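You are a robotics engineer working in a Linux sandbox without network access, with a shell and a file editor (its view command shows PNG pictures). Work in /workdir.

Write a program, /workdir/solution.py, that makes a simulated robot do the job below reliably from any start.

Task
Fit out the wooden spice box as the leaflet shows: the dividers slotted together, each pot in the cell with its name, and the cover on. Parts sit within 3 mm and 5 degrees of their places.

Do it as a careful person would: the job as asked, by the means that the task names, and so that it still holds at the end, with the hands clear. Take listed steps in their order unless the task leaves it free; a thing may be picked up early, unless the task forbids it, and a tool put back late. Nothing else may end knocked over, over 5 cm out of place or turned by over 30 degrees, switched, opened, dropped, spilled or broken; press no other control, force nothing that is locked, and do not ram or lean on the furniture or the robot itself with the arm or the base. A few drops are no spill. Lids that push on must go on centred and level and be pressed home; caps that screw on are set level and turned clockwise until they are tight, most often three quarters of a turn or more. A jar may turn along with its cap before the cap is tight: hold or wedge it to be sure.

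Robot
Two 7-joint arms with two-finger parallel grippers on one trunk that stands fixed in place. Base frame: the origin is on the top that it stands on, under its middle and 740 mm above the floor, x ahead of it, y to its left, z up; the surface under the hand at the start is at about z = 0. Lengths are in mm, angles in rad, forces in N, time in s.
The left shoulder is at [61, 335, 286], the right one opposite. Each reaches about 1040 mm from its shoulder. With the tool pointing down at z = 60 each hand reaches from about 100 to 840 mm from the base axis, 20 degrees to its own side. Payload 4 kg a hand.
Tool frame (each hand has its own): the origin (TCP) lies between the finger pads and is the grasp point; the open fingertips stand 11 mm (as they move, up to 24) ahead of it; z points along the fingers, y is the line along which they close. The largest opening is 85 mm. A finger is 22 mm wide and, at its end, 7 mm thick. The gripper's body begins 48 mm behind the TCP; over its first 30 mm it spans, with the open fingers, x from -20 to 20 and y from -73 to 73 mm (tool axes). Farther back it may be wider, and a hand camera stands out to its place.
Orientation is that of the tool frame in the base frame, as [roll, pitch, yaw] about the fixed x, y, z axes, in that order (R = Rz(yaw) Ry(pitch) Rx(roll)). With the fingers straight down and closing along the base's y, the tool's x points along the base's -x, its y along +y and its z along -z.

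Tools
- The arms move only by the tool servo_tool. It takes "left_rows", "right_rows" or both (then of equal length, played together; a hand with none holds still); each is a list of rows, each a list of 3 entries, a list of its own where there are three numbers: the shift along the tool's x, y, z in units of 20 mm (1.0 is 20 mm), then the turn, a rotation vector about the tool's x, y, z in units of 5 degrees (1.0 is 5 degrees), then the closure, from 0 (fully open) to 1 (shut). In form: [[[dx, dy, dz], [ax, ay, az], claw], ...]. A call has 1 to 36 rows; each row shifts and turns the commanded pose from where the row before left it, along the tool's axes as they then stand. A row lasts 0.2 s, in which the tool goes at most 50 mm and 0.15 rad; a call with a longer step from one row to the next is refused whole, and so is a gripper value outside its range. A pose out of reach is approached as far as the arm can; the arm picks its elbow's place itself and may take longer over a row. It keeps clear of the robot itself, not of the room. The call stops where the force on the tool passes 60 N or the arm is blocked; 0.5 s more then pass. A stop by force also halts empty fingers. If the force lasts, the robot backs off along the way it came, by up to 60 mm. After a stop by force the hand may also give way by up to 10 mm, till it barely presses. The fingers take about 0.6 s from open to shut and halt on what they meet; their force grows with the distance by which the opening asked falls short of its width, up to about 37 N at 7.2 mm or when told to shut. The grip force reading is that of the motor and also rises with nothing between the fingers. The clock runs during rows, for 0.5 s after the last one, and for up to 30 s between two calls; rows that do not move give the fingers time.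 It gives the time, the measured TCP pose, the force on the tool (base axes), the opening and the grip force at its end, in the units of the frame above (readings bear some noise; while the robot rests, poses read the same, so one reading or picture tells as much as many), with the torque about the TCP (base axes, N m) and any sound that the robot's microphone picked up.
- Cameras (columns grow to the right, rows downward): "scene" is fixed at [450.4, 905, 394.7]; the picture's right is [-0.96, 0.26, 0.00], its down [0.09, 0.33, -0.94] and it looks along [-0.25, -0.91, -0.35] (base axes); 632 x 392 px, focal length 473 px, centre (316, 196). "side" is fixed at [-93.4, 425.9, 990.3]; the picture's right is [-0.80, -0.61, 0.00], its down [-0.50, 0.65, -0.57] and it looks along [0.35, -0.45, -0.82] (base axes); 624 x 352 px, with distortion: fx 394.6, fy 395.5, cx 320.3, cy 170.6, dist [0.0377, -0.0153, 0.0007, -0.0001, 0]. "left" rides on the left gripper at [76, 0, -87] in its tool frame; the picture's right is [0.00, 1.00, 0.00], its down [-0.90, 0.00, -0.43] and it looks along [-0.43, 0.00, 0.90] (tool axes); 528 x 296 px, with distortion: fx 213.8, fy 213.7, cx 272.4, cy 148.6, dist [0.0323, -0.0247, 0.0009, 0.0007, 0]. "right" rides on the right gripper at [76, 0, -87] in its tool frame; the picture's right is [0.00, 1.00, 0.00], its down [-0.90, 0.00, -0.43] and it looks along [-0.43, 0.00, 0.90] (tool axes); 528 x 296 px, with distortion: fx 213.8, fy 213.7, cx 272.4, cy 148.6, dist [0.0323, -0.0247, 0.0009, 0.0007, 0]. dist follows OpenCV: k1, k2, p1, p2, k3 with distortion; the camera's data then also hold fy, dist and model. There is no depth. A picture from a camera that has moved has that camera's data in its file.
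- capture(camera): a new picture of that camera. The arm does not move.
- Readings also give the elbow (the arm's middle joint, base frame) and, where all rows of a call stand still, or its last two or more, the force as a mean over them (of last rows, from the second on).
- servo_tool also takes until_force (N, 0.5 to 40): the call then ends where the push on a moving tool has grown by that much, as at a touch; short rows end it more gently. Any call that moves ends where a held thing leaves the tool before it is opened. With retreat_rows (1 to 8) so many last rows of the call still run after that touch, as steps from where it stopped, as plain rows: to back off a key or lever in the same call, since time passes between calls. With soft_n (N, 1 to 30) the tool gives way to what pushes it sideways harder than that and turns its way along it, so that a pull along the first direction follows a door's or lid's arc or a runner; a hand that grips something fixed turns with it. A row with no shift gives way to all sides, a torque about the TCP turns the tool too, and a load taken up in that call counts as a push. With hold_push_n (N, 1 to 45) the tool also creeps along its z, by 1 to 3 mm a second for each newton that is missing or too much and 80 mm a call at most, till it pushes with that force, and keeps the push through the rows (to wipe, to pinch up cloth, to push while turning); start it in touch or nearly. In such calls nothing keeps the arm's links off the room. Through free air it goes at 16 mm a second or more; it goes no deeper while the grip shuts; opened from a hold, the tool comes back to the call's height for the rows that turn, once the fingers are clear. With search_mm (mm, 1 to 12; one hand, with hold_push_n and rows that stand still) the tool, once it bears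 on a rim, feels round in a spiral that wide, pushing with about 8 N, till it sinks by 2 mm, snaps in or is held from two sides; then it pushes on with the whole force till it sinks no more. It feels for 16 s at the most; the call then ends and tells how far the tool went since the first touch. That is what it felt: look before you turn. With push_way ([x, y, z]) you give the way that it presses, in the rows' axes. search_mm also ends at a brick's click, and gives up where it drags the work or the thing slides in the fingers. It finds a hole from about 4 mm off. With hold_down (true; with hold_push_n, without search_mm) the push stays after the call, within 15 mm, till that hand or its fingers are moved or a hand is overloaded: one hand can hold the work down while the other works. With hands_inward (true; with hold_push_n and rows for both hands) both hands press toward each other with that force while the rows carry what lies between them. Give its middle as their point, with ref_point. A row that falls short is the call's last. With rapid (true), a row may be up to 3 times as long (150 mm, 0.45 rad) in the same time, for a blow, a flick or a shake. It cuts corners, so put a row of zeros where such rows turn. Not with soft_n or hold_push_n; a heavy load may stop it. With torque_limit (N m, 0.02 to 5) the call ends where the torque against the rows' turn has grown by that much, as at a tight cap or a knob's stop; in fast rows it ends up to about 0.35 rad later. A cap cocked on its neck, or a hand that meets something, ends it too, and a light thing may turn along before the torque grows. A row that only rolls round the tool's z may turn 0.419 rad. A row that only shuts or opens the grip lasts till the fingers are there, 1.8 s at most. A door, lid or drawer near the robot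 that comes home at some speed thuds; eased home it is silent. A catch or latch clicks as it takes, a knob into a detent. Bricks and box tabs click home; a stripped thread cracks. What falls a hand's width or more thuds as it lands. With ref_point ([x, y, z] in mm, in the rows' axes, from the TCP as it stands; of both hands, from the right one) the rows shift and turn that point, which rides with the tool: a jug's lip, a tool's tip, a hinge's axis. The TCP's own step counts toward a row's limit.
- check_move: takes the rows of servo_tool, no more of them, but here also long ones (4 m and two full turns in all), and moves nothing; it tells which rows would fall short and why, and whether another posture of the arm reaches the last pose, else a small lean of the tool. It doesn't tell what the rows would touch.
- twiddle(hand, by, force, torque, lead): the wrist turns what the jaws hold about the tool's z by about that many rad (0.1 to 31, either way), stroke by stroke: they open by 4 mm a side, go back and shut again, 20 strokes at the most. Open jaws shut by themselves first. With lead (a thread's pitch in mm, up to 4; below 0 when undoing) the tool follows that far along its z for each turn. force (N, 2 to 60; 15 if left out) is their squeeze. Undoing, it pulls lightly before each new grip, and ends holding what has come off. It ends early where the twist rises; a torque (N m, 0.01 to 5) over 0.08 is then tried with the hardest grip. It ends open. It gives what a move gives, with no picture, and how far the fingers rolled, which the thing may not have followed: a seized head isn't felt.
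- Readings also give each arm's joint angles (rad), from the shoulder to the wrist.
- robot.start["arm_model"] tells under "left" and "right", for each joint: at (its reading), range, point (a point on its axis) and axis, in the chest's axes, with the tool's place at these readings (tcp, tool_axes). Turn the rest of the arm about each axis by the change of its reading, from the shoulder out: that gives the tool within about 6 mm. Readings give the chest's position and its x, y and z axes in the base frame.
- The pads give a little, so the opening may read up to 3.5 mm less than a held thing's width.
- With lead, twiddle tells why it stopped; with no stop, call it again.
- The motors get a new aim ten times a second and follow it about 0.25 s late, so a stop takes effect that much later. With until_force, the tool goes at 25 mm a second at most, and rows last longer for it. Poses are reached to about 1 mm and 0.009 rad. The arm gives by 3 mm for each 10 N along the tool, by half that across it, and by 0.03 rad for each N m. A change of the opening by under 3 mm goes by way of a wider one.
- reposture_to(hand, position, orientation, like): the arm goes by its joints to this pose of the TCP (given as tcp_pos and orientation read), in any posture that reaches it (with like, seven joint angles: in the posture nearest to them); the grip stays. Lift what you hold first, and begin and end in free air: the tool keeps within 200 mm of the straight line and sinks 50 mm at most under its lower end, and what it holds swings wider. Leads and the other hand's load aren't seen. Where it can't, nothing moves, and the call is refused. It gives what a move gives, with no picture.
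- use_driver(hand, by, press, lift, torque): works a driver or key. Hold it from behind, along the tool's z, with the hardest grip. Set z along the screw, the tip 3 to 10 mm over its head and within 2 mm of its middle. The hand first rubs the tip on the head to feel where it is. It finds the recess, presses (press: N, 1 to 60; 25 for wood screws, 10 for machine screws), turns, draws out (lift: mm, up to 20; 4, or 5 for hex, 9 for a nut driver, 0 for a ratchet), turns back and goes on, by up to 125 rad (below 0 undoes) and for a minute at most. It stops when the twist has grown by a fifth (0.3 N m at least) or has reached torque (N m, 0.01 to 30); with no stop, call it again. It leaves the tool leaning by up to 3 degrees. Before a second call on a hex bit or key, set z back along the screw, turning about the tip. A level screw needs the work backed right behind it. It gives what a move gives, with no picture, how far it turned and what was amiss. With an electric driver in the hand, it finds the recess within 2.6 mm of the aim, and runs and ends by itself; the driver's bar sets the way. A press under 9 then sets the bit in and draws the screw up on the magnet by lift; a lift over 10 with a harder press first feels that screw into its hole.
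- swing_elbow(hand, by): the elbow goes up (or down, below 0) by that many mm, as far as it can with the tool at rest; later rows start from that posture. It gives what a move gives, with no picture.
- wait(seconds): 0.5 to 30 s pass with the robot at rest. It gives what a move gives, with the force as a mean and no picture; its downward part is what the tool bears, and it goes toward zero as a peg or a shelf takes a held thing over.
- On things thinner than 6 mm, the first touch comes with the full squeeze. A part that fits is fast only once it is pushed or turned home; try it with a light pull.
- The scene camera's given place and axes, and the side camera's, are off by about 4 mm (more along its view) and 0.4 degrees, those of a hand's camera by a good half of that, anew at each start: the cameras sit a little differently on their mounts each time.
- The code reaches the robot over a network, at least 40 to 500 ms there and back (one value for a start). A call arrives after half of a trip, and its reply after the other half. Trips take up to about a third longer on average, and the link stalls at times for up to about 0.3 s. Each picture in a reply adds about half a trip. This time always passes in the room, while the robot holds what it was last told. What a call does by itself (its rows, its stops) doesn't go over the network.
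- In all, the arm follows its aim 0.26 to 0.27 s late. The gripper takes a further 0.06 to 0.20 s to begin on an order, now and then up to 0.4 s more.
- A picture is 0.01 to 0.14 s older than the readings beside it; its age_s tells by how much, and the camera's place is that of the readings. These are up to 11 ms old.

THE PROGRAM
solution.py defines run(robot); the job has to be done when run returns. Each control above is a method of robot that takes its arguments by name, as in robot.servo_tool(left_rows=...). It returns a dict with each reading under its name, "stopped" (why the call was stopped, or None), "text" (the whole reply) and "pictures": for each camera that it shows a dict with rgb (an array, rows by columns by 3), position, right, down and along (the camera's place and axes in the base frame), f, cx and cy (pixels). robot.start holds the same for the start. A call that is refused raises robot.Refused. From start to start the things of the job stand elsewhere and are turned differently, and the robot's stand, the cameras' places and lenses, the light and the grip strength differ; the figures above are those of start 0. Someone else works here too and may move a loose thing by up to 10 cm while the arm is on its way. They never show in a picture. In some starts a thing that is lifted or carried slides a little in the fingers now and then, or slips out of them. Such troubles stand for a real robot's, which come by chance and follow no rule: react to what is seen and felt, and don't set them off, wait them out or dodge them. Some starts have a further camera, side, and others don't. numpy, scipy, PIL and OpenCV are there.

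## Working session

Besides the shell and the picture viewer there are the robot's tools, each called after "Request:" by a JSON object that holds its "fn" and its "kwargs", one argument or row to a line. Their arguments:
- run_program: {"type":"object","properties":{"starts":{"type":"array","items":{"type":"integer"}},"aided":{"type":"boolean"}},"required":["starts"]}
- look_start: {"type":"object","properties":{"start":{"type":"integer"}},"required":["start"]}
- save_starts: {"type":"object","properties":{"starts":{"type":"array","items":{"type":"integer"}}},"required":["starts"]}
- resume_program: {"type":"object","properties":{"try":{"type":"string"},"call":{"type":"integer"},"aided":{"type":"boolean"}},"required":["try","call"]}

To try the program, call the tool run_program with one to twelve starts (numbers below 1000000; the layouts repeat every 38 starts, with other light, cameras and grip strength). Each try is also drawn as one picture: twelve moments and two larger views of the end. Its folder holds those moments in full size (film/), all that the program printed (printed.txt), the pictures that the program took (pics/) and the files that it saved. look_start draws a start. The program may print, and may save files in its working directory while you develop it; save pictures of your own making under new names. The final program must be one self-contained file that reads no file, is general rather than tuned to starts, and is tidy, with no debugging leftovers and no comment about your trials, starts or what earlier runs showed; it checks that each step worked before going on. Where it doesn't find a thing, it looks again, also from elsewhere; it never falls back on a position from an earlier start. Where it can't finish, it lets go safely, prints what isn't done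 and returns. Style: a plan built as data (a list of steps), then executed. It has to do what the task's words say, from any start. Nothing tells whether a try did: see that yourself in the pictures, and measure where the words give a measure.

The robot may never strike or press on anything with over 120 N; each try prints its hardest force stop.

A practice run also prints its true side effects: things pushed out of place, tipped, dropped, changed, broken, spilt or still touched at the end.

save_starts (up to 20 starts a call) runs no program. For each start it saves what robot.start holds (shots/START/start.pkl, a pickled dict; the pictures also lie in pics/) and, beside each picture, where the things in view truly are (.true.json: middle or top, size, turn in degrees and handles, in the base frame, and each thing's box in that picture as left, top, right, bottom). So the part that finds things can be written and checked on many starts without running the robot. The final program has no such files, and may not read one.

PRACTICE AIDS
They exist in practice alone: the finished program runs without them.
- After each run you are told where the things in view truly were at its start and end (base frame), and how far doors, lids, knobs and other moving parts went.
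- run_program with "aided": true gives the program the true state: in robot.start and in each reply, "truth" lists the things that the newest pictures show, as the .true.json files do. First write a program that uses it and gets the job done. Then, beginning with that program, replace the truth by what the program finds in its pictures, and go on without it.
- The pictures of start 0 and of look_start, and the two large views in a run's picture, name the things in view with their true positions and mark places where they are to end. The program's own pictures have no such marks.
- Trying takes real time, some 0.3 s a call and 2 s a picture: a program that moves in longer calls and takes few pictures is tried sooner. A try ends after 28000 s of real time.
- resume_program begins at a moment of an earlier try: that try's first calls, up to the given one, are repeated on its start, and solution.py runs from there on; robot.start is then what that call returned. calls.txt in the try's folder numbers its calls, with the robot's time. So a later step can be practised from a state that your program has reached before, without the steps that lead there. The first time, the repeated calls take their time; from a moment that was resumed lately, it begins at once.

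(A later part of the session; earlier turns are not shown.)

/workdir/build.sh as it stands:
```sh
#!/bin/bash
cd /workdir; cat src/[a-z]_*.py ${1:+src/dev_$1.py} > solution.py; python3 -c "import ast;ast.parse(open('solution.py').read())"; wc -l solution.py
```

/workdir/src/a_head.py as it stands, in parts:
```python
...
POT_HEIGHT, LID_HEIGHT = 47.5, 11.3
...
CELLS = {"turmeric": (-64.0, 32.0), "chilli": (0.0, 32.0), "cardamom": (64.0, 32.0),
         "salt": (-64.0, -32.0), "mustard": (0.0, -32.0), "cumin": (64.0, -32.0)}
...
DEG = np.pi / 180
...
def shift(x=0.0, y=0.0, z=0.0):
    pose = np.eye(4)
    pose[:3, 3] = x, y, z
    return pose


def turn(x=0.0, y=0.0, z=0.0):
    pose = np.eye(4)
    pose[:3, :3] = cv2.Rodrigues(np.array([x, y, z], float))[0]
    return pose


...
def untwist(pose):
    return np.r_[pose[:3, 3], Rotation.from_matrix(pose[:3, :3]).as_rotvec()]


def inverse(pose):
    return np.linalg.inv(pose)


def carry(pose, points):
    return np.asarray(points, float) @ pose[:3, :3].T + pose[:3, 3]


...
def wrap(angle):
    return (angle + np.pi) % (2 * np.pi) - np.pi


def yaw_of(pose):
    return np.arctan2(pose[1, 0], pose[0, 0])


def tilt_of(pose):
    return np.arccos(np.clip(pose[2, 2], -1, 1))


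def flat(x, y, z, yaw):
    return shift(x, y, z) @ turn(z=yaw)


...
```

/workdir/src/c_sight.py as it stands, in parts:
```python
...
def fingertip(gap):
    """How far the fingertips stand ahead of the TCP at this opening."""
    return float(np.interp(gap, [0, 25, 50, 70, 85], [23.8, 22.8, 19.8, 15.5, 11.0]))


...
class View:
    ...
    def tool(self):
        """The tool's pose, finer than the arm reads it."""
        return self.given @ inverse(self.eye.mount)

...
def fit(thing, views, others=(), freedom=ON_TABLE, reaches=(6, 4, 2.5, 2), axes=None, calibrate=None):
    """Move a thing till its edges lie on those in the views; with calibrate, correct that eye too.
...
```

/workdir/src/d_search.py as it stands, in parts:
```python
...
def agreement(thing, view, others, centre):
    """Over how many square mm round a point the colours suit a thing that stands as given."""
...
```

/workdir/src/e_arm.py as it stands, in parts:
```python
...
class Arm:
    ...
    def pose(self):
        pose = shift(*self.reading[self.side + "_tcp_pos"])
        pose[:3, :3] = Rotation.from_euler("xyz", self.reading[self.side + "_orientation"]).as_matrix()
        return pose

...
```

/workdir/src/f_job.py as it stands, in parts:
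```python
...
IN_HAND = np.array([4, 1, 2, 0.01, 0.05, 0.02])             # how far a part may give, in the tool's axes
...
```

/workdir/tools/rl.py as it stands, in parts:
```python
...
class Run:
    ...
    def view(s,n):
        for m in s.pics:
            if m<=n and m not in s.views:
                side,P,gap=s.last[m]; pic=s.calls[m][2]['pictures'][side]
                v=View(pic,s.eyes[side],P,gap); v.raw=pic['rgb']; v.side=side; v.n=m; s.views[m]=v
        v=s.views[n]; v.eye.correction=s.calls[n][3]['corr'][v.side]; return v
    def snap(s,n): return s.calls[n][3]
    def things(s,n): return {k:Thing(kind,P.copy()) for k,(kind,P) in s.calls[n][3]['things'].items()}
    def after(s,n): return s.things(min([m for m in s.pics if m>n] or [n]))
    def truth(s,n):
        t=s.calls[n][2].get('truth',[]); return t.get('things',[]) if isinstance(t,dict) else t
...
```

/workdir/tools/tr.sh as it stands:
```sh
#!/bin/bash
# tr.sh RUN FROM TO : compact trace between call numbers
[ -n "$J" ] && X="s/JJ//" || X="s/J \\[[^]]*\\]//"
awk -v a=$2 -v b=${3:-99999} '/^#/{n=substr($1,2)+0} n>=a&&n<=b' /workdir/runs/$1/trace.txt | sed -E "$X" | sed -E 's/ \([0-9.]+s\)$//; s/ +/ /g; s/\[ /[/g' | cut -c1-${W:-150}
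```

```bash
cd /workdir; ls runs/013_start27 runs/013_start27/film; cp -r src hist/v3; ./build.sh rec; grep -n "sits\|line_up" runs/013_start27/trace.txt | cut -c1-120;  grep -n "sits\|line_up" runs/013_start6/trace.txt | cut -c1-120
```

```text
runs/013_start27:
calls.txt
film
film.png
pics
printed.txt
rec.pkl
solution.py
trace.txt

runs/013_start27/film:
00_0s.png
01_35s.png
02_90s.png
03_117s.png
04_149s.png
05_211s.png
06_267s.png
07_373s.png
08_467s.png
09_578s.png
10_796s.png
11_876s.png
1775 solution.py
97:#56 130s PIC left put>set_in>line_up
100:#57 132s set_in>line_up>step l[2] [ 232.4 -156.1   75.5] F [-0.4 -0.2 -0.2] gap 3.9 J [ 1.4  0.7  0.3  1.6 -0.2  0.8
101:#58 132s PIC left put>set_in>line_up
104:#59 133s set_in>line_up>step l[2] [ 231.  -156.3   76. ] F [-1.1  0.3 -0.7] gap 3.9 J [ 1.4  0.7  0.3  1.6 -0.3  0.8
105:#60 133s PIC left put>set_in>line_up
108:    line_up height 33.4 err [ 0.4 -0.4 33.4 -0.3 -0.  -0.2] (0.8s)
116:#67 144s PIC left put>set_in>line_up
119:#68 145s set_in>line_up>step l[2] [ 231.  -156.3   74.8] F [-0.3 -1.1  0.2] gap 3.9 J [ 1.4  0.7  0.3  1.6 -0.2  0.8
120:#69 145s PIC left put>set_in>line_up
123:#70 147s set_in>line_up>step l[2] [ 230.7 -154.5   74.6] F [-0.4  0.3 -0.1] gap 3.9 J [ 1.4  0.7  0.3  1.6 -0.2  0.8
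124:#71 147s PIC left put>set_in>line_up
127:#72 148s set_in>line_up>step l[2] [ 231.7 -154.8   75.7] F [-0.1 -0.2 -0.9] gap 3.9 J [ 1.4  0.7  0.3  1.6 -0.2  0.8
128:#73 148s PIC left put>set_in>line_up
131:    line_up height 33.7 err [-0.3  0.2 33.7 -0.2 -0.2 -0.1] (1.4s)
141:#82 164s PIC left sits>look_again>look_at
144:    sits long divider True [-0.   0.   0.1 -0.  -0.6 -0. ] (0.5s)
169:#97 195s PIC right put>set_in>line_up
172:#98 196s set_in>line_up>step r[2] [ 212.6 -107.9   76.2] F [-0.5 -0.2  0.7] gap 3.7 J [ 0.4  0.5 -0.5  2.3  0.2  0.6
173:#99 196s PIC right put>set_in>line_up
176:    line_up height 27.8 err [-0.7  0.  27.8  0.  -0.2  0.2] (1.1s)
186:#108 211s PIC right sits>look_again>look_at
189:    sits left divider True [ 0.   0.   0.5  0.  -0.4  0. ] (0.4s)
352:#222 414s PIC left put>set_in>line_up
355:#223 416s set_in>line_up>step l[2] [ 255.2 -169.8   78.1] F [0.4 0.4 0.5] gap 4.1 J [ 1.   0.9 -0.1  1.3 -0.3  1.1 -
356:#224 416s PIC left put>set_in>line_up
359:    line_up height 33.5 err [ 0.5  0.2 33.5  0.  -0.2  0.1] (0.9s)
369:#233 432s PIC left sits>look_again>look_at
372:    sits right divider True [-0.  -0.  -0.2 -0.   0.6 -0. ] (0.5s)
395:#247 462s PIC right put>set_in>line_up
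398:#248 464s set_in>line_up>step r[2] [262.  -74.9  69.9] F [ 0.2 -0.7 -0.9] gap 49.9 J [ 0.7  0.5 -0.2  2.2  0.2  0.5 
399:#249 464s PIC right put>set_in>line_up
402:#250 467s set_in>line_up>step r[2] [261.2 -74.4  69.6] F [-0.8 -0.5 -1. ] gap 49.9 J [ 0.7  0.5 -0.2  2.2  0.2  0.5 
403:#251 467s PIC right put>set_in>line_up
406:    line_up height 7.8 err [ 0.  -0.2  7.8 -0.1  0.  -0. ] (3.2s)
413:#257 475s PIC right carry_out>put>sits
417:    sits turmeric True [ 0.4 -0.9 -0.  -0.   0.  -3.1] (1.4s)
496:#309 572s PIC right put>set_in>line_up
499:#310 574s set_in>line_up>step r[2] [ 263.1 -139.4   77.8] F [ 0.3 -1.  -0.8] gap 49.1 J [ 0.3  0.4 -0.6  2.4  0.5  0
500:#311 574s PIC right put>set_in>line_up
503:#312 576s set_in>line_up>step r[2] [ 263.5 -138.3   77.2] F [-0.5 -0.3 -1.9] gap 49.1 J [ 0.3  0.5 -0.6  2.4  0.5  0
504:#313 576s PIC right put>set_in>line_up
507:    line_up height 9.0 err [-0.   0.6  9.   0.1  0.1 -0.2] (1.5s)
514:#319 583s PIC right carry_out>put>sits
518:    sits chilli True [-0.8 -0.1  0.  -0.   0.  -0.2] (1.6s)
540:#332 608s PIC right put>set_in>line_up
543:#333 611s set_in>line_up>step r[2] [ 266.4 -201.1   70. ] F [ 0.4 -0.1 -1.2] gap 49.0 J [ 0.3  0.5 -0.4  2.3  0.4  0
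544:#334 611s PIC right put>set_in>line_up
547:#335 613s set_in>line_up>step r[2] [ 266.3 -201.1   71.7] F [-0.2  0.8 -1.1] gap 49.0 J [ 0.3  0.5 -0.4  2.3  0.3  0
548:#336 613s PIC right put>set_in>line_up
551:#337 616s set_in>line_up>step r[2] [ 267.5 -201.7   69.8] F [-0.6  1.  -0.8] gap 49.0 J [ 0.3  0.5 -0.4  2.3  0.4  0
552:#338 616s PIC right put>set_in>line_up
555:    line_up height 7.8 err [ 0.9 -0.1  7.8 -0.1 -0.  -0.1] (4.9s)
562:#344 624s PIC right carry_out>put>sits
566:    sits cardamom True [ 0.1  0.7  0.  -0.   0.   0. ] (1.5s)
591:#359 653s PIC right put>set_in>line_up
594:#360 655s set_in>line_up>step r[2] [196.7 -76.7  70. ] F [-0.4 -0.5 -0.7] gap 49.5 J [ 0.6  0.5 -0.6  2.3  0.6  0.5 
595:#361 655s PIC right put>set_in>line_up
598:#362 657s set_in>line_up>step r[2] [195.4 -77.3  67.5] F [-0.2 -0.2 -0.7] gap 49.5 J [ 0.6  0.5 -0.6  2.3  0.6  0.5 
599:#363 657s PIC right put>set_in>line_up
602:#364 659s set_in>line_up>step r[2] [199.2 -78.6  68.2] F [-0.6  0.2 -1.3] gap 49.5 J [ 0.6  0.5 -0.6  2.3  0.6  0.5 
603:#365 659s PIC right put>set_in>line_up
606:    line_up height 7.7 err [-0.1  0.8  7.7 -1.   1.  -0.2] (3.2s)
613:#371 667s PIC right carry_out>put>sits
618:    sits salt True [ 1.8  1.2  0.  -0.   0.   1.4] (2.0s)
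640:#384 692s PIC right put>set_in>line_up
643:#385 696s set_in>line_up>step r[10] [ 194.4 -130.6   68.2] F [-0.1  3.4 -1.9] gap 49.6 J [ 1.5  0.6  0.1  2.2  0.4  
644:#386 696s PIC right put>set_in>line_up
647:#387 699s set_in>line_up>step r[6] [ 195.6 -138.9   69.7] F [-0.2  2.  -1.4] gap 49.6 J [ 1.4  0.5  0.1  2.3  0.4  0
648:#388 699s PIC right put>set_in>line_up
651:#389 701s set_in>line_up>step r[2] [ 195.3 -136.8   68.3] F [-0.8  0.2 -1.9] gap 49.6 J [ 1.4  0.5  0.1  2.3  0.4  0
652:#390 701s PIC right put>set_in>line_up
655:    line_up height 6.1 err [ 0.9 -0.4  6.1 -0.  -0.5 -0.1] (3.6s)
662:#396 709s PIC right carry_out>put>sits
667:#398 713s PIC right sits>look_again>look_at
671:    sits mustard False [ 3.1  1.6  0.  -0.   0.   0.1] (2.6s)
694:#412 739s PIC left put>set_in>line_up
697:#413 740s set_in>line_up>step l[2] [ 198.9 -141.1   69.8] F [ 0.3  0.6 -0.8] gap 49.2 J [ 1.1  0.7 -0.3  1.7  0.3  0
698:#414 740s PIC left put>set_in>line_up
701:    line_up height 7.7 err [-0.   0.1  7.7 -0.3  0.  -0.1] (1.5s)
708:#420 749s PIC left carry_out>put>sits
712:    sits mustard True [ 0.1 -0.8  0.  -0.   0.  -0.1] (1.1s)
737:#435 771s PIC left put>set_in>line_up
740:#436 773s set_in>line_up>step l[2] [ 204.3 -203.    69.9] F [ 0.2 -0.1 -0.2] gap 49.6 J [ 1.   0.8 -0.1  1.6 -0.4  0
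741:#437 773s PIC left put>set_in>line_up
744:#438 775s set_in>line_up>step l[2] [ 205.4 -203.1   69.3] F [ 0.2  0.3 -0.3] gap 49.6 J [ 1.   0.8 -0.1  1.6 -0.4  0
745:#439 775s PIC left put>set_in>line_up
748:#440 777s set_in>line_up>step l[2] [ 205.  -202.    70.2] F [-0.1  0.1 -1.1] gap 49.6 J [ 1.   0.8 -0.1  1.6 -0.4  0
749:#441 777s PIC left put>set_in>line_up
752:    line_up height 8.6 err [-0.5 -0.5  8.6 -0.2  0.1 -0.3] (3.1s)
759:#447 786s PIC left carry_out>put>sits
764:#449 790s PIC left sits>look_again>look_at
768:    sits cumin False [-2.1 -0.8  0.   0.   0.  -0.2] (2.2s)
793:#464 811s PIC left put>set_in>line_up
796:#465 813s set_in>line_up>step l[2] [ 201.3 -204.    70.8] F [-0.4 -0.2 -1.9] gap 49.6 J [ 1.1  0.8 -0.3  1.4  0.3  0
797:#466 813s PIC left put>set_in>line_up
800:#467 815s set_in>line_up>step l[2] [ 202.8 -203.5   70.4] F [ 0.4  0.4 -0.6] gap 49.6 J [ 1.1  0.8 -0.3  1.4  0.3  0
801:#468 815s PIC left put>set_in>line_up
804:#469 817s set_in>line_up>step l[2] [ 201.  -204.9   72.3] F [ 0.2  0.1 -1.3] gap 49.6 J [ 1.2  0.8 -0.3  1.4  0.3  0
805:#470 817s PIC left put>set_in>line_up
808:    line_up height 9.0 err [ 0.6 -1.1  9.  -0.3  0.1  0.2] (3.3s)
815:#476 825s PIC left carry_out>put>sits
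821:#478 829s PIC left sits>look_again>look_at
825:    sits cumin True [ 0.9  0.6  0.   0.   0.  -1.2] (3.4s)
848:#491 855s PIC left put>set_in>line_up
851:#492 857s set_in>line_up>step l[2] [ 226.2 -140.1  108.9] F [ 0.1 -0.8 -1.7] gap 21.7 J [ 1.   0.7 -0.2  1.5  0.   1
852:#493 857s PIC left put>set_in>line_up
855:#494 859s set_in>line_up>step l[2] [ 224.8 -140.4  107.8] F [ 0.4  0.2 -3. ] gap 21.7 J [ 1.   0.7 -0.2  1.5  0.   1
856:#495 859s PIC left put>set_in>line_up
859:#496 862s set_in>line_up>step l[2] [ 228.3 -139.8  106.7] F [ 0.6  0.4 -2.4] gap 21.7 J [ 1.   0.7 -0.2  1.5  0.   1
860:#497 862s PIC left put>set_in>line_up
863:    line_up height 10.2 err [ 0.1  0.1 10.2  0.2 -0.1 -0.1] (4.7s)
870:#503 872s PIC left carry_out>put>sits
872:    sits cover True [-0.7  1.1  1.4 -0.4 -0.  -0.1] (0.4s)
100:#58 149s PIC left put>set_in>line_up
103:    line_up height 32.7 err [-0.  -0.2 32.7 -0.1 -0.3  0.2] (0.3s)
113:#67 166s PIC left sits>look_again>look_at
116:    sits long divider True [ 0.   0.  -0.5  0.   0.4  0. ] (0.6s)
142:#82 195s PIC left put>set_in>line_up
145:#83 197s set_in>line_up>step l[2] [346.5 -97.7  76.4] F [ 0.   0.  -0.2] gap 4.2 J [ 1.2  0.8  0.4  1.6 -0.4  0.9 -0
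146:#84 197s PIC left put>set_in>line_up
149:#85 199s set_in>line_up>step l[2] [346.4 -97.8  73.9] F [ 0.8  0.4 -0.6] gap 4.2 J [ 1.2  0.8  0.4  1.6 -0.4  0.9 -0
150:#86 199s PIC left put>set_in>line_up
153:#87 201s set_in>line_up>step l[2] [346.  -96.6  76.4] F [ 0.  -0.6  0. ] gap 4.2 J [ 1.2  0.8  0.4  1.6 -0.4  0.9 -0
154:#88 201s PIC left put>set_in>line_up
157:    line_up height 33.7 err [-0.5  0.2 33.7 -0.2 -0.1  0.1] (1.6s)
167:#97 219s PIC left sits>look_again>look_at
170:    sits left divider True [-0.   0.  -0.1  0.  -0.1  0. ] (0.6s)
193:#110 245s PIC left put>set_in>line_up
196:#111 248s set_in>line_up>step l[2] [ 349.6 -161.6   77.2] F [ 0.2  0.3 -0.3] gap 4.1 J [ 1.3  0.9  0.4  1.4 -0.4  1.
197:#112 248s PIC left put>set_in>line_up
200:#113 250s set_in>line_up>step l[2] [ 351.  -159.9   76.1] F [ 0.1  0.1 -0.2] gap 4.1 J [ 1.2  0.9  0.4  1.4 -0.4  1.
201:#114 250s PIC left put>set_in>line_up
204:#115 252s set_in>line_up>step l[2] [ 350.2 -160.9   75.9] F [ 0.7  0.2 -0.4] gap 4.1 J [ 1.2  0.9  0.4  1.4 -0.4  1.
205:#116 252s PIC left put>set_in>line_up
208:    line_up height 32.7 err [-0.3 -0.2 32.6  0.2 -0.3 -0. ] (1.5s)
218:#125 270s PIC left sits>look_again>look_at
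221:    sits right divider True [ 0.   0.  -0.1 -0.   0.8 -0. ] (0.6s)
243:#138 297s PIC left put>set_in>line_up
246:    line_up height 8.1 err [ 0.6  0.6  8.1 -0.3 -0.3  0.1] (0.9s)
253:#144 307s PIC left carry_out>put>sits
258:    sits turmeric True [ 0.3  0.  -0.  -0.  -0.  -0.5] (2.4s)
284:#160 341s PIC right put>set_in>line_up
287:#161 344s set_in>line_up>step r[2] [ 362.8 -127.9   69.6] F [-0.4  0.  -1.5] gap 49.6 J [ 0.9  0.5  0.4  2.1 -0.4  0
288:#162 344s PIC right put>set_in>line_up
291:#163 347s set_in>line_up>step r[2] [ 367.  -130.7   74.6] F [ 0.2 -0.7 -1.1] gap 49.6 J [ 0.9  0.5  0.4  2.1 -0.4  0
292:#164 347s PIC right put>set_in>line_up
295:    line_up height 8.4 err [-0.5  0.3  8.4 -0.9  0.4 -0.2] (3.1s)
302:#170 357s PIC right carry_out>put>sits
307:#172 362s PIC right sits>look_again>look_at
311:    sits chilli False [ 3.9  2.9 -0.   0.  -0.  -1.9] (2.8s)
336:#187 388s PIC right put>set_in>line_up
339:#188 391s set_in>line_up>step r[2] [ 363.3 -128.1   71.2] F [ 0.8 -0.8 -1. ] gap 49.2 J [ 0.7  0.5  0.1  2.1 -0.1  0
340:#189 391s PIC right put>set_in>line_up
343:#190 394s set_in>line_up>step r[2] [ 362.2 -127.9   69.7] F [ 0.2  0.3 -0.6] gap 49.2 J [ 0.7  0.5  0.1  2.1 -0.1  0
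344:#191 394s PIC right put>set_in>line_up
347:    line_up height 7.7 err [-0.2  0.1  7.7 -0.1 -0.3  0. ] (3.1s)
354:#197 403s PIC right carry_out>put>sits
358:    sits chilli True [-0.6 -0.5 -0.   0.   0.   0. ] (1.4s)
456:#260 543s PIC right put>set_in>line_up
459:#261 546s set_in>line_up>step r[2] [ 368.3 -192.4   69.8] F [ 0.6  0.  -0.8] gap 49.2 J [-0.1  0.6 -0.7  2.2 -2.4 -0
460:#262 546s PIC right put>set_in>line_up
463:    line_up height 7.9 err [-0.4 -0.1  7.9 -0.1 -0.1 -0.1] (1.9s)
470:#268 555s PIC right carry_out>put>sits
477:#271 563s PIC right sits>look_again>look_at
481:    sits cardamom False [ 2.4  1.9  0.  -0.   0.  -0.3] (3.7s)
507:#287 593s PIC right put>set_in>line_up
510:    line_up height 6.8 err [-0.2  0.4  6.8 -0.1  0.1 -0.1] (1.2s)
517:#293 602s PIC right carry_out>put>sits
521:    sits cardamom True [-0.2  0.2  0.  -0.   0.   0.1] (1.3s)
545:#308 633s PIC right put>set_in>line_up
548:    line_up height 9.3 err [ 0.5 -0.5  9.3 -0.   0.   0.2] (1.0s)
555:#314 643s PIC right carry_out>put>sits
559:    sits salt True [ 1.4  0.7  0.  -0.   0.   1.7] (1.7s)
585:#330 675s PIC right put>set_in>line_up
588:#331 678s set_in>line_up>step r[2] [ 299.9 -132.8   71.4] F [ 0.6  0.3 -0.4] gap 49.2 J [ 0.2  0.6 -0.7  2.2 -2.4 -0
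589:#332 678s PIC right put>set_in>line_up
592:    line_up height 7.3 err [-0.   0.2  7.3 -0.  -0.5  0.2] (1.8s)
599:#338 687s PIC right carry_out>put>sits
603:    sits mustard True [-1.  -1.   0.  -0.   0.   1.7] (1.1s)
626:#352 718s PIC right put>set_in>line_up
629:#353 720s set_in>line_up>step r[2] [ 302.7 -198.    71.4] F [-1.1  1.1 -1.2] gap 49.1 J [-0.2  0.6 -0.9  2.4 -2.3 -0
630:#354 720s PIC right put>set_in>line_up
633:    line_up height 8.0 err [ 0.3 -0.5  8.  -0.1  0.3 -0.2] (0.9s)
640:#360 730s PIC right carry_out>put>sits
644:    sits cumin True [-0.1  0.2  0.  -0.   0.   1.2] (1.1s)
668:#374 760s PIC right put>set_in>line_up
671:#375 764s set_in>line_up>step r[2] [ 331.3 -130.6  103.1] F [ 0.1  0.1 -2.9] gap 21.3 J [ 0.2  0.4 -0.5  2.2 -2.7 -0
672:#376 764s PIC right put>set_in>line_up
675:#377 768s set_in>line_up>step r[2] [ 331.6 -130.8  104.9] F [ 0.  -0.6 -2.6] gap 21.3 J [ 0.2  0.4 -0.5  2.2 -2.8 -0
676:#378 768s PIC right put>set_in>line_up
679:#379 772s set_in>line_up>step r[2] [ 331.3 -131.1  104.3] F [-0.9  0.3 -2.9] gap 21.3 J [ 0.2  0.5 -0.5  2.1 -2.8 -0
680:#380 772s PIC right put>set_in>line_up
683:    line_up height 11.3 err [-0.4  0.6 11.3  0.5  0.1 -0.1] (9.7s)
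690:#386 784s PIC right carry_out>put>sits
692:    sits cover True [-0.9 -0.8  1.3  0.   0.   0. ] (0.4s)
```

```bash
cd /workdir/tools; cat > acc.py <<'E'
from rl import *
import sys
for name in sys.argv[1:]:
    R=Run(name); print('==',name)
    for n in R.pics:
        sn=R.snap(n); who=sn['who']
        held=sn['held']; T=R.truth(n)
        if not T: continue
        A=R.after(n)
        tb=[t for t in T if t['name']=='wooden spice box']
        if not tb: continue
        tb=tb[0]; B=A['box'].pose
        if held in CELLS and who[-1] in('line_up','set_in'): nm=held; last=nm
        elif 'sits' in who and 'last' in dir() and last: nm=last
        else:
            if who[-1]=='pick_up': last=None
            continue
        t=[t for t in T if t['name']==nm+' pot']
        if not t: continue
        t=t[0]; Bt=flat(*tb['centre'][:2],0,yaw_of(B))
        tr=carry(inverse(Bt),t['centre'])-[*CELLS[nm],0]
        P=A[nm].pose
        if held: 
            sn2=R.snap(min(m for m in R.pics if m>n)); 
            if sn2['held']: P=R.view(n).tool@sn2['grip']
            else: P=R.view(n).tool@sn2['grip']
        es=carry(inverse(B),carry(P,[0,0,POT_HEIGHT/2]))-[*CELLS[nm],0]
        print(n,who[-1][:7],nm[:4],'true',tr.round(1),'est-true',(es-tr).round(1),'tilt %d/%.1f'%(t['tilt'],tilt_of(P)/DEG),'yaw %d/%.1f'%(wrap((t['yaw']-tb['yaw'])*DEG)/DEG,wrap(yaw_of(P)-yaw_of(B))/DEG))
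E
python3 -W ignore acc.py 013_start27 013_start6 | sed -E 's/ +/ /g; s/\[ /[/g'; python3 - <<'E'
from rl import *
R=Run('013_start6'); print([t for t in R.truth(170) if 'chilli' in t['name'] or 'box' in t['name']])
E
```

```text
== 013_start27
[{'name': 'wooden spice box', 'centre': [331.0, -130.0, 19.0], 'size': [208.0, 144.0, 38.0], 'yaw': -86.0, 'tilt': 0, 'foot_top_z': [0.0, 38.0]}, {'name': 'chilli pot', 'centre': [366.0, -132.0, 32.0], 'size': [50.0, 50.0, 48.0], 'yaw': -87.0, 'tilt': 0, 'foot_top_z': [8.0, 56.0]}, {'name': 'spice box leaflet', 'centre': [646.0, -73.0, 133.0], 'size': [420.0, 193.0, 265.0], 'yaw': -89.0, 'tilt': 0, 'foot_top_z': [0.0, 265.0]}]Traceback (most recent call last):
  File "/workdir/tools/acc.py", line 12, in <module>
    tb=tb[0]; B=A['box'].pose
                ~^^^^^^^
KeyError: 'box'
```

```bash
cd /workdir/tools; sed -i "s/        if not tb: continue/        if not tb or 'box' not in A: continue/" acc.py; python3 -W ignore acc.py 013_start27 013_start6 | sed -E 's/ +/ /g; s/\[ /[/g'
```

```text
== 013_start27
244 set_in turm true [1.7 0.4 124. ] est-true [-0.1 -1.2 0.8] tilt 0/0.1 yaw -4/-0.1
247 line_up turm true [-2.3 0.6 41. ] est-true [-0.3 -1. 0.5] tilt 0/0.1 yaw -4/-0.0
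249 line_up turm true [0.7 1.5 40. ] est-true [-0.2 -0.7 0.4] tilt 0/0.1 yaw -4/-0.0
251 line_up turm true [-0.3 0.5 40. ] est-true [0.4 -0.7 0.1] tilt 0/0.1 yaw -4/-0.0
257 sits turm true [-0.4 -0.5 32. ] est-true [0.8 -0.4 0.2] tilt 0/0.0 yaw -4/-3.1
306 set_in chil true [-1.3 0.1 116. ] est-true [0.2 0.3 -0. ] tilt 0/0.3 yaw 0/0.3
309 line_up chil true [-3.2 1.2 39. ] est-true [0.8 -0.1 -0.5] tilt 0/0.1 yaw 0/-0.2
311 line_up chil true [0.7 0. 42. ] est-true [0.3 0. -0.3] tilt 0/0.2 yaw 0/-0.2
313 line_up chil true [-0.2 1.1 41. ] est-true [0.2 -0.5 0.3] tilt 0/0.2 yaw 0/-0.2
319 sits chil true [-1.3 0.1 32. ] est-true [0.4 -0.2 0.3] tilt 0/0.0 yaw 0/-0.2
329 set_in card true [-1.2 -0.3 122. ] est-true [0.6 -0.1 0.1] tilt 0/0.1 yaw 0/0.0
332 line_up card true [-2. 2.7 41. ] est-true [0.4 0.1 -0.1] tilt 0/0.1 yaw 0/-0.0
334 line_up card true [-0.3 -1.2 40. ] est-true [0.7 0. -0.3] tilt 0/0.1 yaw 0/0.1
336 line_up card true [-0.3 -1.3 42. ] est-true [0.7 0.3 -0.5] tilt 0/0.1 yaw 0/0.0
338 line_up card true [0.8 -0.5 40. ] est-true [0.1 0.5 0. ] tilt 0/0.1 yaw 0/-0.1
344 sits card true [-0.1 0.6 32. ] est-true [0.2 0.1 0.3] tilt 0/0.0 yaw 0/0.0
356 set_in salt true [1.3 1.2 122. ] est-true [0.2 -0. -0.4] tilt 0/0.2 yaw 0/0.1
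359 line_up salt true [-2.8 1.6 42. ] est-true [0.4 -0.4 -0.5] tilt 0/0.3 yaw 0/-0.2
361 line_up salt true [-1.8 0.6 41. ] est-true [1. 0. 0.] tilt 0/0.3 yaw 0/-0.2
363 line_up salt true [-0.9 -0.5 39. ] est-true [-0.4 -1.8 0.3] tilt 0/1.5 yaw 0/-0.2
365 line_up salt true [0.3 3.5 40. ] est-true [0. -2.3 -0. ] tilt 0/1.5 yaw 0/-0.2
371 sits salt true [1.2 1.4 32. ] est-true [0.5 -0.1 0.3] tilt 0/0.0 yaw 0/1.4
381 set_in must true [-1.8 -1. 120. ] est-true [0.3 0.1 0.1] tilt 0/0.2 yaw 0/0.5
384 line_up must true [0.2 -1.1 41. ] est-true [-6.1 -3.7 0.5] tilt 0/25.1 yaw 0/-2.7
386 line_up must true [0.3 2.9 43. ] est-true [-0.5 -0.4 -2.7] tilt 17/12.7 yaw 0/-0.9
388 line_up must true [4.3 0.7 42. ] est-true [-1.8 -1. -2.2] tilt 4/0.3 yaw 0/0.0
390 line_up must true [2.2 -0.2 40. ] est-true [-1.5 -0.2 -1.7] tilt 5/0.5 yaw 0/-0.1
396 sits must true [3.3 1.8 32. ] est-true [-0.2 -0.2 0.3] tilt 0/0.0 yaw 0/-0.0
398 look_at must true [3.4 1.8 32. ] est-true [-0.3 -0.2 0.3] tilt 0/0.0 yaw 0/0.1
409 set_in must true [1.5 0.9 123. ] est-true [-0.4 -0.2 0.6] tilt 0/0.2 yaw 0/0.4
412 line_up must true [-2.5 1.1 38. ] est-true [0.3 0.2 1. ] tilt 0/0.4 yaw 0/-0.1
414 line_up must true [-0.6 -0. 39. ] est-true [0.5 0.2 0.9] tilt 0/0.3 yaw 0/-0.1
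420 sits must true [0.4 -1.1 32. ] est-true [-0.3 0.3 0.3] tilt 0/0.0 yaw 0/-0.1
432 set_in cumi true [-0.5 -0.2 125. ] est-true [0.8 -0.4 -1.6] tilt 0/0.1 yaw -2/-0.6
435 line_up cumi true [-1.4 1.8 41. ] est-true [0.1 -0. -1.5] tilt 0/0.2 yaw 0/-0.2
437 line_up cumi true [-0.5 -0.2 42. ] est-true [0.9 -0.3 -1.4] tilt 0/0.2 yaw 0/-0.2
439 line_up cumi true [0.5 0.7 41. ] est-true [0.3 -0.5 -1.1] tilt 0/0.2 yaw 0/-0.2
441 line_up cumi true [-0.6 -0.4 42. ] est-true [0.2 -0. -1.1] tilt 0/0.2 yaw 0/-0.3
447 sits cumi true [-2.6 -0.2 32. ] est-true [0.1 -0.2 0.3] tilt 0/0.0 yaw 0/-0.1
449 look_at cumi true [-2.6 -0.2 32. ] est-true [0.5 -0.6 0.3] tilt 0/0.0 yaw 0/-0.2
461 set_in cumi true [-2.4 1.9 123. ] est-true [0.1 -0.8 -0.1] tilt 1/0.1 yaw 0/-0.2
464 line_up cumi true [0.5 -0.3 40. ] est-true [0.3 -1.1 0.5] tilt 1/0.3 yaw 0/0.2
466 line_up cumi true [-0.5 -0.2 40. ] est-true [0.2 -0.7 -0.1] tilt 1/0.3 yaw 0/0.2
468 line_up cumi true [-1.4 1.8 39. ] est-true [0.7 -1.1 0.5] tilt 1/0.3 yaw 0/0.2
470 line_up cumi true [0.5 -0.3 41. ] est-true [0.1 -0.7 0.2] tilt 1/0.3 yaw 0/0.2
476 sits cumi true [0.5 0.7 32. ] est-true [2.2 -0.3 0.3] tilt 0/0.0 yaw 0/0.1
478 look_at cumi true [0.6 0.9 32. ] est-true [0.3 -0.2 0.3] tilt 0/0.0 yaw 0/-1.2
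== 013_start6
135 set_in turm true [0.4 1.1 125. ] est-true [0.2 -0.3 -0.3] tilt 0/0.2 yaw 0/0.2
138 line_up turm true [0.4 1.1 41. ] est-true [0.1 -0.4 -0.7] tilt 0/0.4 yaw 0/0.1
144 sits turm true [0.3 0.1 32. ] est-true [-0.1 -0.1 0.2] tilt 0/0.0 yaw 0/-0.5
157 set_in chil true [0.5 1.1 125. ] est-true [-0.2 0.6 0.3] tilt 1/0.5 yaw 0/0.8
160 line_up chil true [0.2 -1.9 40. ] est-true [0.1 0.5 0.8] tilt 0/0.4 yaw 0/-0.2
162 line_up chil true [0.4 0.1 39. ] est-true [-3.8 -3.2 -3.4] tilt 1/1.0 yaw 0/-0.2
164 line_up chil true [3.7 3.8 44. ] est-true [-4. -3.1 -3.3] tilt 1/1.0 yaw 0/-0.2
170 sits chil true [4.6 2.8 32. ] est-true [-1.2 0.3 0.2] tilt 0/0.0 yaw 0/-0.3
172 look_at chil true [4.7 2.7 32. ] est-true [-0.8 0.2 0.2] tilt 0/0.0 yaw 0/-1.9
184 set_in chil true [3.6 1.8 125. ] est-true [-0.2 -0.1 0.5] tilt 1/0.6 yaw 0/-0.0
187 line_up chil true [1.4 -1. 38. ] est-true [-1.1 0.2 0.5] tilt 0/0.2 yaw 0/0.0
189 line_up chil true [0.5 0.1 40. ] est-true [-0.4 0.7 0.9] tilt 0/0.3 yaw 0/0.0
191 line_up chil true [0.4 -0.9 39. ] est-true [-0.8 1. 0.9] tilt 0/0.3 yaw 0/0.0
197 sits chil true [-0.6 -0.9 32. ] est-true [-0. 0.4 0.2] tilt 0/0.0 yaw 0/0.0
257 set_in card true [0.9 4.2 121. ] est-true [-1.1 -1.1 -0.6] tilt 0/0.3 yaw 2/1.4
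260 line_up card true [-0.5 -0.7 42. ] est-true [-0.7 -0.4 -0.5] tilt 1/0.3 yaw 0/-0.1
262 line_up card true [0.6 0.3 40. ] est-true [-1. -0.4 0.1] tilt 0/0.1 yaw 0/-0.1
268 sits card true [2.7 2.1 32. ] est-true [-1.1 -0.2 0.3] tilt 0/0.0 yaw 0/-0.0
271 look_at card true [2.8 1.9 32. ] est-true [-0.5 -0. 0.3] tilt 0/0.0 yaw 0/-0.3
284 set_in card true [0.6 -0.9 125. ] est-true [-0.4 -0.1 0.6] tilt 1/0.5 yaw 0/0.0
287 line_up card true [-0.2 1. 39. ] est-true [0. -0.6 0.1] tilt 0/0.1 yaw 0/-0.1
293 sits card true [0.6 0.2 32. ] est-true [-0.8 0.1 0.3] tilt 0/0.0 yaw 0/0.1
305 set_in salt true [2.5 0.5 125. ] est-true [-0.3 -0.8 -0.5] tilt 0/0.3 yaw 0/-0.1
308 line_up salt true [0.4 -0.3 42. ] est-true [0.1 -0.2 -0.5] tilt 0/0.0 yaw 0/0.2
314 sits salt true [1.5 0.5 32. ] est-true [-0.1 0.2 0.3] tilt 0/0.0 yaw 2/1.7
327 set_in must true [-0.4 0.9 123. ] est-true [-0.3 -0.4 -0.7] tilt 1/0.3 yaw 0/-0.2
330 line_up must true [3.6 0.6 41. ] est-true [-1.1 -0.4 0.2] tilt 1/0.5 yaw 0/0.2
332 line_up must true [0.5 -0.1 40. ] est-true [-0.8 0.3 -0.4] tilt 1/0.5 yaw 0/0.2
338 sits must true [-0.5 -1.1 32. ] est-true [-0.5 0.1 0.3] tilt 0/0.0 yaw 0/1.7
349 set_in cumi true [-0.2 1. 123. ] est-true [0.7 -0.4 -0. ] tilt 1/0.4 yaw 0/0.1
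352 line_up cumi true [-1.1 1.2 39. ] est-true [0.4 -1.2 -0.3] tilt 0/0.3 yaw 0/-0.3
354 line_up cumi true [-0.2 0.2 41. ] est-true [0.6 -0.7 -0.7] tilt 0/0.3 yaw 0/-0.2
360 sits cumi true [-0.3 0. 32. ] est-true [0.1 0.2 0.3] tilt 0/0.0 yaw 0/1.2
```

```bash
cd /workdir/tools; bash tr.sh 013_start27 441 447 | cut -c1-130; bash tr.sh 013_start6 262 268 | cut -c1-130; cat > h1.py <<'E'
from rl import *
import sys
out=[]
for name in sys.argv[1:]:
    R=Run(name); print('==',name); g0=None
    for n in R.pics:
        sn=R.snap(n); held=sn['held']
        if held not in CELLS: g0=None; continue
        if g0 is None: g0=sn['grip']
        v=R.view(n); A=R.things(n); th=A[held]; oth=[t for k,t in A.items() if k!=held]
        t=[t for t in R.truth(n) if t['name']==held+' pot']
        P0=v.tool@g0; c=carry(P0,[0,0,POT_HEIGHT/2]); err=(t[0]['centre']-c) if t else np.zeros(3)
        axes=v.tool@shift(z=fingertip(49)-8)
        th.pose=P0; s0=fit(th,[v],oth,IN_HAND*1e-3,(2,),axes); a0=agreement(th,v,oth,c)
        F=[]
        for x,z,ang in ((0,0,0),(0,6,0),(6,0,0),(-6,0,0),(0,0,12),(0,0,-12),(0,0,25),(0,0,-25)):
            th.pose=axes@shift(x,0,z)@turn(y=ang*DEG)@inverse(axes)@P0
            s=fit(th,[v],oth,IN_HAND,(7,4,2.5,2),axes); F.append((s,agreement(th,v,oth,c)-a0,untwist(inverse(axes)@th.pose@inverse(P0)@axes)))
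        b=max(F,key=lambda f:500*f[0]+f[1])
        print(n,sn['who'][-1][:5],held[:4],'err',np.round(err).astype(int),'s0 %.2f | %.2f %+4.0f'%(s0,F[0][0],F[0][1]),F[0][2][:3].round().astype(int),'| %.2f %+4.0f'%b[:2],b[2][:3].round().astype(int),'%.0f'%(b[2][4]/DEG),'gain %.0f'%(500*(b[0]-s0)+b[1]))
E
(python3 -W ignore h1.py 013_start27 012_start2 > ../tmp/a.txt & python3 -W ignore h1.py 013_start6 012_start4 > ../tmp/b.txt; wait); cat ../tmp/a.txt ../tmp/b.txt | sed -E 's/ +/ /g; s/\[ /[/g' | awk '$NF>45 || /==/'; cat ../tmp/a.txt ../tmp/b.txt | wc -l
```

```text
#441 777s PIC left put>set_in>line_up
 check_hold grip [13.5 -0. 51.5 -7.6 18.7 -44.5]
 refine box 0.61 [230.7 -139.5 -0. -87. 0. ]
 line_up height 8.6 err [-0.5 -0.5 8.6 -0.2 0.1 -0.3]
#442 779s set_in>lower>step l[3] [205. -201.9 70.1] F [0.4 -0.2 -1. ] gap 49.6 
#443 780s set_in>lower>step l[3] [204.5 -201. 64.3] F [0.3 0.2 -0.9] gap 49.6 
#444 783s set_in>lower>step l[8] [204.4 -200.8 60. ] F [0.8 0.4 0.5] gap 49.6 STOP stopped in row 8 (left hand): the force on the 
 lower True
#445 784s set_in>let_go>set_opening l[1] [204.4 -200.8 60. ] F [-0.4 -0.2 0.3] gap 57.6 
#446 786s put>set_in>let_go l[5] [210.8 -194.9 121. ] F [-0.1 0.7 -0.3] gap 57.6 
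#447 786s PIC left carry_out>put>sits
 refine box 0.76 [230.7 -139.7 -0. -87.1 0. ]
 locate box [230.7 -139.7 -0. -87.1 0. ]
 refine cumin 0.69 [201.5 -202.8 8.5 -87.2 0. ]
#262 546s PIC right put>set_in>line_up
 check_hold grip [-0.8 0. 53.5 0. -0.1 -135. ]
 refine box 0.31 [331.7 -130.9 -0. -85.7 0. ]
 line_up height 7.9 err [-0.4 -0.1 7.9 -0.1 -0.1 -0.1]
#263 548s set_in>lower>step r[3] [368.3 -192.3 69.8] F [-0.5 0.8 -1.6] gap 49.2 
#264 550s set_in>lower>step r[3] [369.1 -193.5 63.3] F [0.5 0.8 -1.1] gap 49.2 
#265 552s set_in>lower>step r[8] [369.7 -193.6 61.2] F [0.5 -0.1 -0.1] gap 49.2 STOP stopped in row 6 (right hand): the force on t
 lower True
#266 554s set_in>let_go>set_opening r[1] [369.7 -193.5 61.1] F [-0.3 0.1 0.3] gap 58.5 
#267 555s put>set_in>let_go r[5] [368.6 -193.7 126.2] F [-0.7 0.7 1.2] gap 58.5 
#268 555s PIC right carry_out>put>sits
 refine box 0.62 [331.7 -130.8 -0. -85.7 0. ]
 refine box 0.61 [331.7 -130.8 -0. -85.7 0. ]
 locate box [331.7 -130.8 -0. -85.7 0. ]
 refine cardamom 0.54 [370.4 -193.7 8.5 -85.8 0. ]
== 013_start27
244 set_i turm err [1 -1 -1] s0 0.52 | 0.70 +13 [0 0 0] | 0.71 +12 [1 0 0] -0 gain 105
247 line_ turm err [1 -1 0] s0 0.40 | 0.49 +7 [1 0 0] | 0.56 +7 [-3 0 4] -2 gain 87
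249 line_ turm err [0 -1 0] s0 0.39 | 0.58 +6 [0 0 1] | 0.60 +15 [-2 0 4] -2 gain 121
251 line_ turm err [0 0 0] s0 0.38 | 0.53 +2 [1 0 1] | 0.60 +13 [-2 0 4] -2 gain 125
289 set_a chil err [0 -2 -2] s0 0.47 | 0.85 +33 [0 0 1] | 0.85 +33 [0 0 1] -2 gain 222
306 set_i chil err [0 -1 -6] s0 0.04 | 0.62 +233 [3 0 2] | 0.71 +261 [0 0 6] -0 gain 598
309 line_ chil err [0 0 -5] s0 0.07 | 0.52 +240 [3 0 2] | 0.72 +251 [0 0 5] -0 gain 576
311 line_ chil err [0 -1 -5] s0 0.08 | 0.57 +229 [3 0 2] | 0.67 +250 [0 0 5] -0 gain 544
313 line_ chil err [0 -1 -6] s0 0.08 | 0.56 +227 [3 0 2] | 0.69 +245 [0 0 5] -0 gain 551
356 set_i salt err [0 -1 0] s0 0.65 | 0.78 -1 [0 0 1] | 0.78 +5 [0 0 0] -0 gain 73
359 line_ salt err [0 -1 0] s0 0.45 | 0.64 +3 [0 0 1] | 0.64 +3 [0 0 1] 1 gain 98
361 line_ salt err [-1 0 0] s0 0.38 | 0.63 +3 [0 0 1] | 0.63 +3 [0 0 1] 1 gain 130
363 line_ salt err [0 -1 0] s0 0.43 | 0.54 +4 [0 0 1] | 0.60 +1 [1 0 0] 2 gain 87
365 line_ salt err [0 0 0] s0 0.43 | 0.54 +2 [0 0 1] | 0.56 +3 [0 0 1] 0 gain 67
386 line_ must err [0 0 0] s0 0.21 | 0.51 +24 [0 0 -1] | 0.74 +76 [-1 0 1] -11 gain 340
388 line_ must err [0 0 0] s0 0.21 | 0.34 +15 [1 0 -1] | 0.70 +48 [0 0 0] -11 gain 293
390 line_ must err [-1 0 0] s0 0.22 | 0.41 +17 [1 0 -1] | 0.67 +47 [0 0 0] -11 gain 268
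432 set_i cumi err [1 0 2] s0 0.48 | 0.74 +86 [-1 0 -1] | 0.75 +87 [-1 0 -1] 0 gain 222
435 line_ cumi err [0 0 2] s0 0.33 | 0.59 +65 [-1 0 0] | 0.59 +65 [-1 0 0] -0 gain 191
437 line_ cumi err [1 0 1] s0 0.32 | 0.60 +69 [-1 0 -1] | 0.60 +69 [-1 0 -1] -0 gain 209
439 line_ cumi err [1 0 1] s0 0.28 | 0.60 +62 [-1 0 -1] | 0.60 +62 [-1 0 -1] -0 gain 223
441 line_ cumi err [0 0 1] s0 0.31 | 0.58 +60 [-1 0 0] | 0.58 +60 [-1 0 0] -0 gain 196
468 line_ cumi err [1 -1 -1] s0 0.49 | 0.61 -3 [0 0 0] | 0.65 -10 [1 0 -1] 0 gain 67
470 line_ cumi err [1 -1 0] s0 0.52 | 0.65 -3 [0 0 0] | 0.67 -6 [1 0 -1] 0 gain 67
== 012_start2
128 set_i turm err [0 -2 1] s0 0.43 | 0.72 +29 [0 1 0] | 0.74 +31 [0 1 0] 0 gain 187
131 line_ turm err [0 -2 0] s0 0.37 | 0.62 +7 [0 1 0] | 0.62 +7 [0 1 0] 0 gain 134
133 line_ turm err [0 -2 0] s0 0.37 | 0.64 +7 [0 1 0] | 0.64 +7 [0 1 0] 0 gain 146
198 set_i chil err [-1 0 -1] s0 0.61 | 0.76 -7 [1 0 0] | 0.76 -7 [1 0 0] -1 gain 70
201 line_ chil err [0 0 -1] s0 0.46 | 0.66 +7 [1 0 0] | 0.70 +6 [1 0 -1] 0 gain 128
203 line_ chil err [0 0 0] s0 0.45 | 0.66 +8 [1 0 0] | 0.67 +6 [1 0 -1] 0 gain 115
205 line_ chil err [0 -1 -1] s0 0.44 | 0.64 +9 [1 0 0] | 0.69 +8 [1 0 -1] 0 gain 133
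242 set_i salt err [0 0 0] s0 0.66 | 0.77 -2 [-1 0 1] | 0.83 +1 [-1 0 2] 1 gain 85
264 set_i must err [0 -1 0] s0 0.58 | 0.77 -3 [1 0 0] | 0.78 -8 [1 0 -1] 0 gain 92
267 line_ must err [0 0 0] s0 0.45 | 0.58 -3 [1 0 0] | 0.58 -3 [1 0 0] -0 gain 63
269 line_ must err [0 0 0] s0 0.52 | 0.62 -1 [1 0 0] | 0.62 -1 [1 0 0] -0 gain 48
== 013_start6
138 line_ turm err [0 0 1] s0 0.49 | 0.58 +4 [1 0 0] | 0.58 +4 [1 0 0] -0 gain 46
160 line_ chil err [-1 1 -1] s0 0.35 | 0.44 +2 [-1 0 0] | 0.42 +13 [-4 0 4] -2 gain 50
162 line_ chil err [0 0 -1] s0 0.38 | 0.39 +3 [-1 0 0] | 0.47 +12 [-4 0 4] -1 gain 60
164 line_ chil err [0 0 -1] s0 0.35 | 0.38 +3 [-1 0 0] | 0.46 +4 [-4 0 4] -1 gain 58
207 set_a card err [1 -1 2] s0 0.48 | 0.58 +19 [1 0 0] | 0.58 +22 [1 1 -1] 0 gain 74
332 line_ must err [-1 0 0] s0 0.47 | 0.52 +4 [0 0 0] | 0.57 +4 [1 0 -1] 0 gain 53
349 set_i cumi err [0 1 0] s0 0.47 | 0.73 +7 [1 0 0] | 0.73 +7 [1 0 0] -1 gain 137
352 line_ cumi err [1 1 0] s0 0.50 | 0.76 +7 [1 0 0] | 0.80 +8 [1 0 -1] 0 gain 156
354 line_ cumi err [0 1 1] s0 0.51 | 0.81 +8 [1 0 0] | 0.82 +8 [1 0 -1] 0 gain 162
== 012_start4
120 set_i turm err [0 0 -1] s0 0.42 | 0.73 -7 [0 0 1] | 0.73 -7 [0 0 1] 0 gain 149
123 line_ turm err [-1 1 0] s0 0.48 | 0.74 -18 [0 0 0] | 0.74 -18 [0 0 0] 0 gain 111
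139 set_a chil err [2 -2 -4] s0 0.10 | 0.65 +173 [0 1 3] | 0.74 +176 [0 1 5] 0 gain 494
154 set_a chil err [0 2 -2] s0 0.37 | 0.76 +59 [0 0 1] | 0.76 +59 [0 0 1] -2 gain 255
191 set_a card err [-1 1 0] s0 0.47 | 0.81 +43 [-1 0 0] | 0.81 +43 [-1 0 0] -1 gain 216
206 set_i card err [2 -1 -1] s0 0.64 | 0.70 +7 [0 -1 0] | 0.76 +7 [0 -1 0] 0 gain 65
209 line_ card err [2 -1 0] s0 0.53 | 0.64 +4 [0 -1 0] | 0.66 +1 [1 -1 -1] 1 gain 63
211 line_ card err [1 -1 0] s0 0.48 | 0.56 +4 [0 -1 0] | 0.56 +4 [0 -1 0] 0 gain 47
228 set_a salt err [1 -1 0] s0 0.82 | 0.86 +16 [1 0 -1] | 0.89 +15 [1 0 -1] 0 gain 53
243 set_i salt err [0 0 -10] s0 0.25 | 0.47 +246 [4 0 1] | 0.76 +421 [1 0 9] 0 gain 676
246 line_ salt err [0 0 -10] s0 0.18 | 0.18 -78 [-1 0 0] | 0.57 +411 [2 -1 8] 2 gain 610
248 line_ salt err [0 -1 -10] s0 0.20 | 0.17 -59 [-1 0 0] | 0.62 +417 [2 -1 8] 2 gain 629
250 line_ salt err [0 -1 -10] s0 0.22 | 0.18 -59 [-1 0 0] | 0.64 +424 [2 -1 8] 2 gain 638
268 set_i must err [1 0 0] s0 0.58 | 0.73 +6 [1 0 0] | 0.75 +7 [0 0 0] -0 gain 96
271 line_ must err [1 1 0] s0 0.49 | 0.59 -0 [1 0 0] | 0.64 -5 [1 0 -1] 1 gain 71
287 line_ must err [1 0 0] s0 0.53 | 0.65 -1 [1 0 0] | 0.65 -1 [1 0 0] -0 gain 59
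308 line_ must err [1 0 -1] s0 0.42 | 0.51 +7 [0 0 0] | 0.53 +3 [1 0 -1] 1 gain 58
328 set_i cumi err [0 0 0] s0 0.62 | 0.72 +9 [1 0 0] | 0.78 +6 [1 0 -1] 0 gain 86
331 line_ cumi err [1 0 0] s0 0.48 | 0.55 +3 [0 0 0] | 0.60 -1 [1 0 -1] 0 gain 59
118
```

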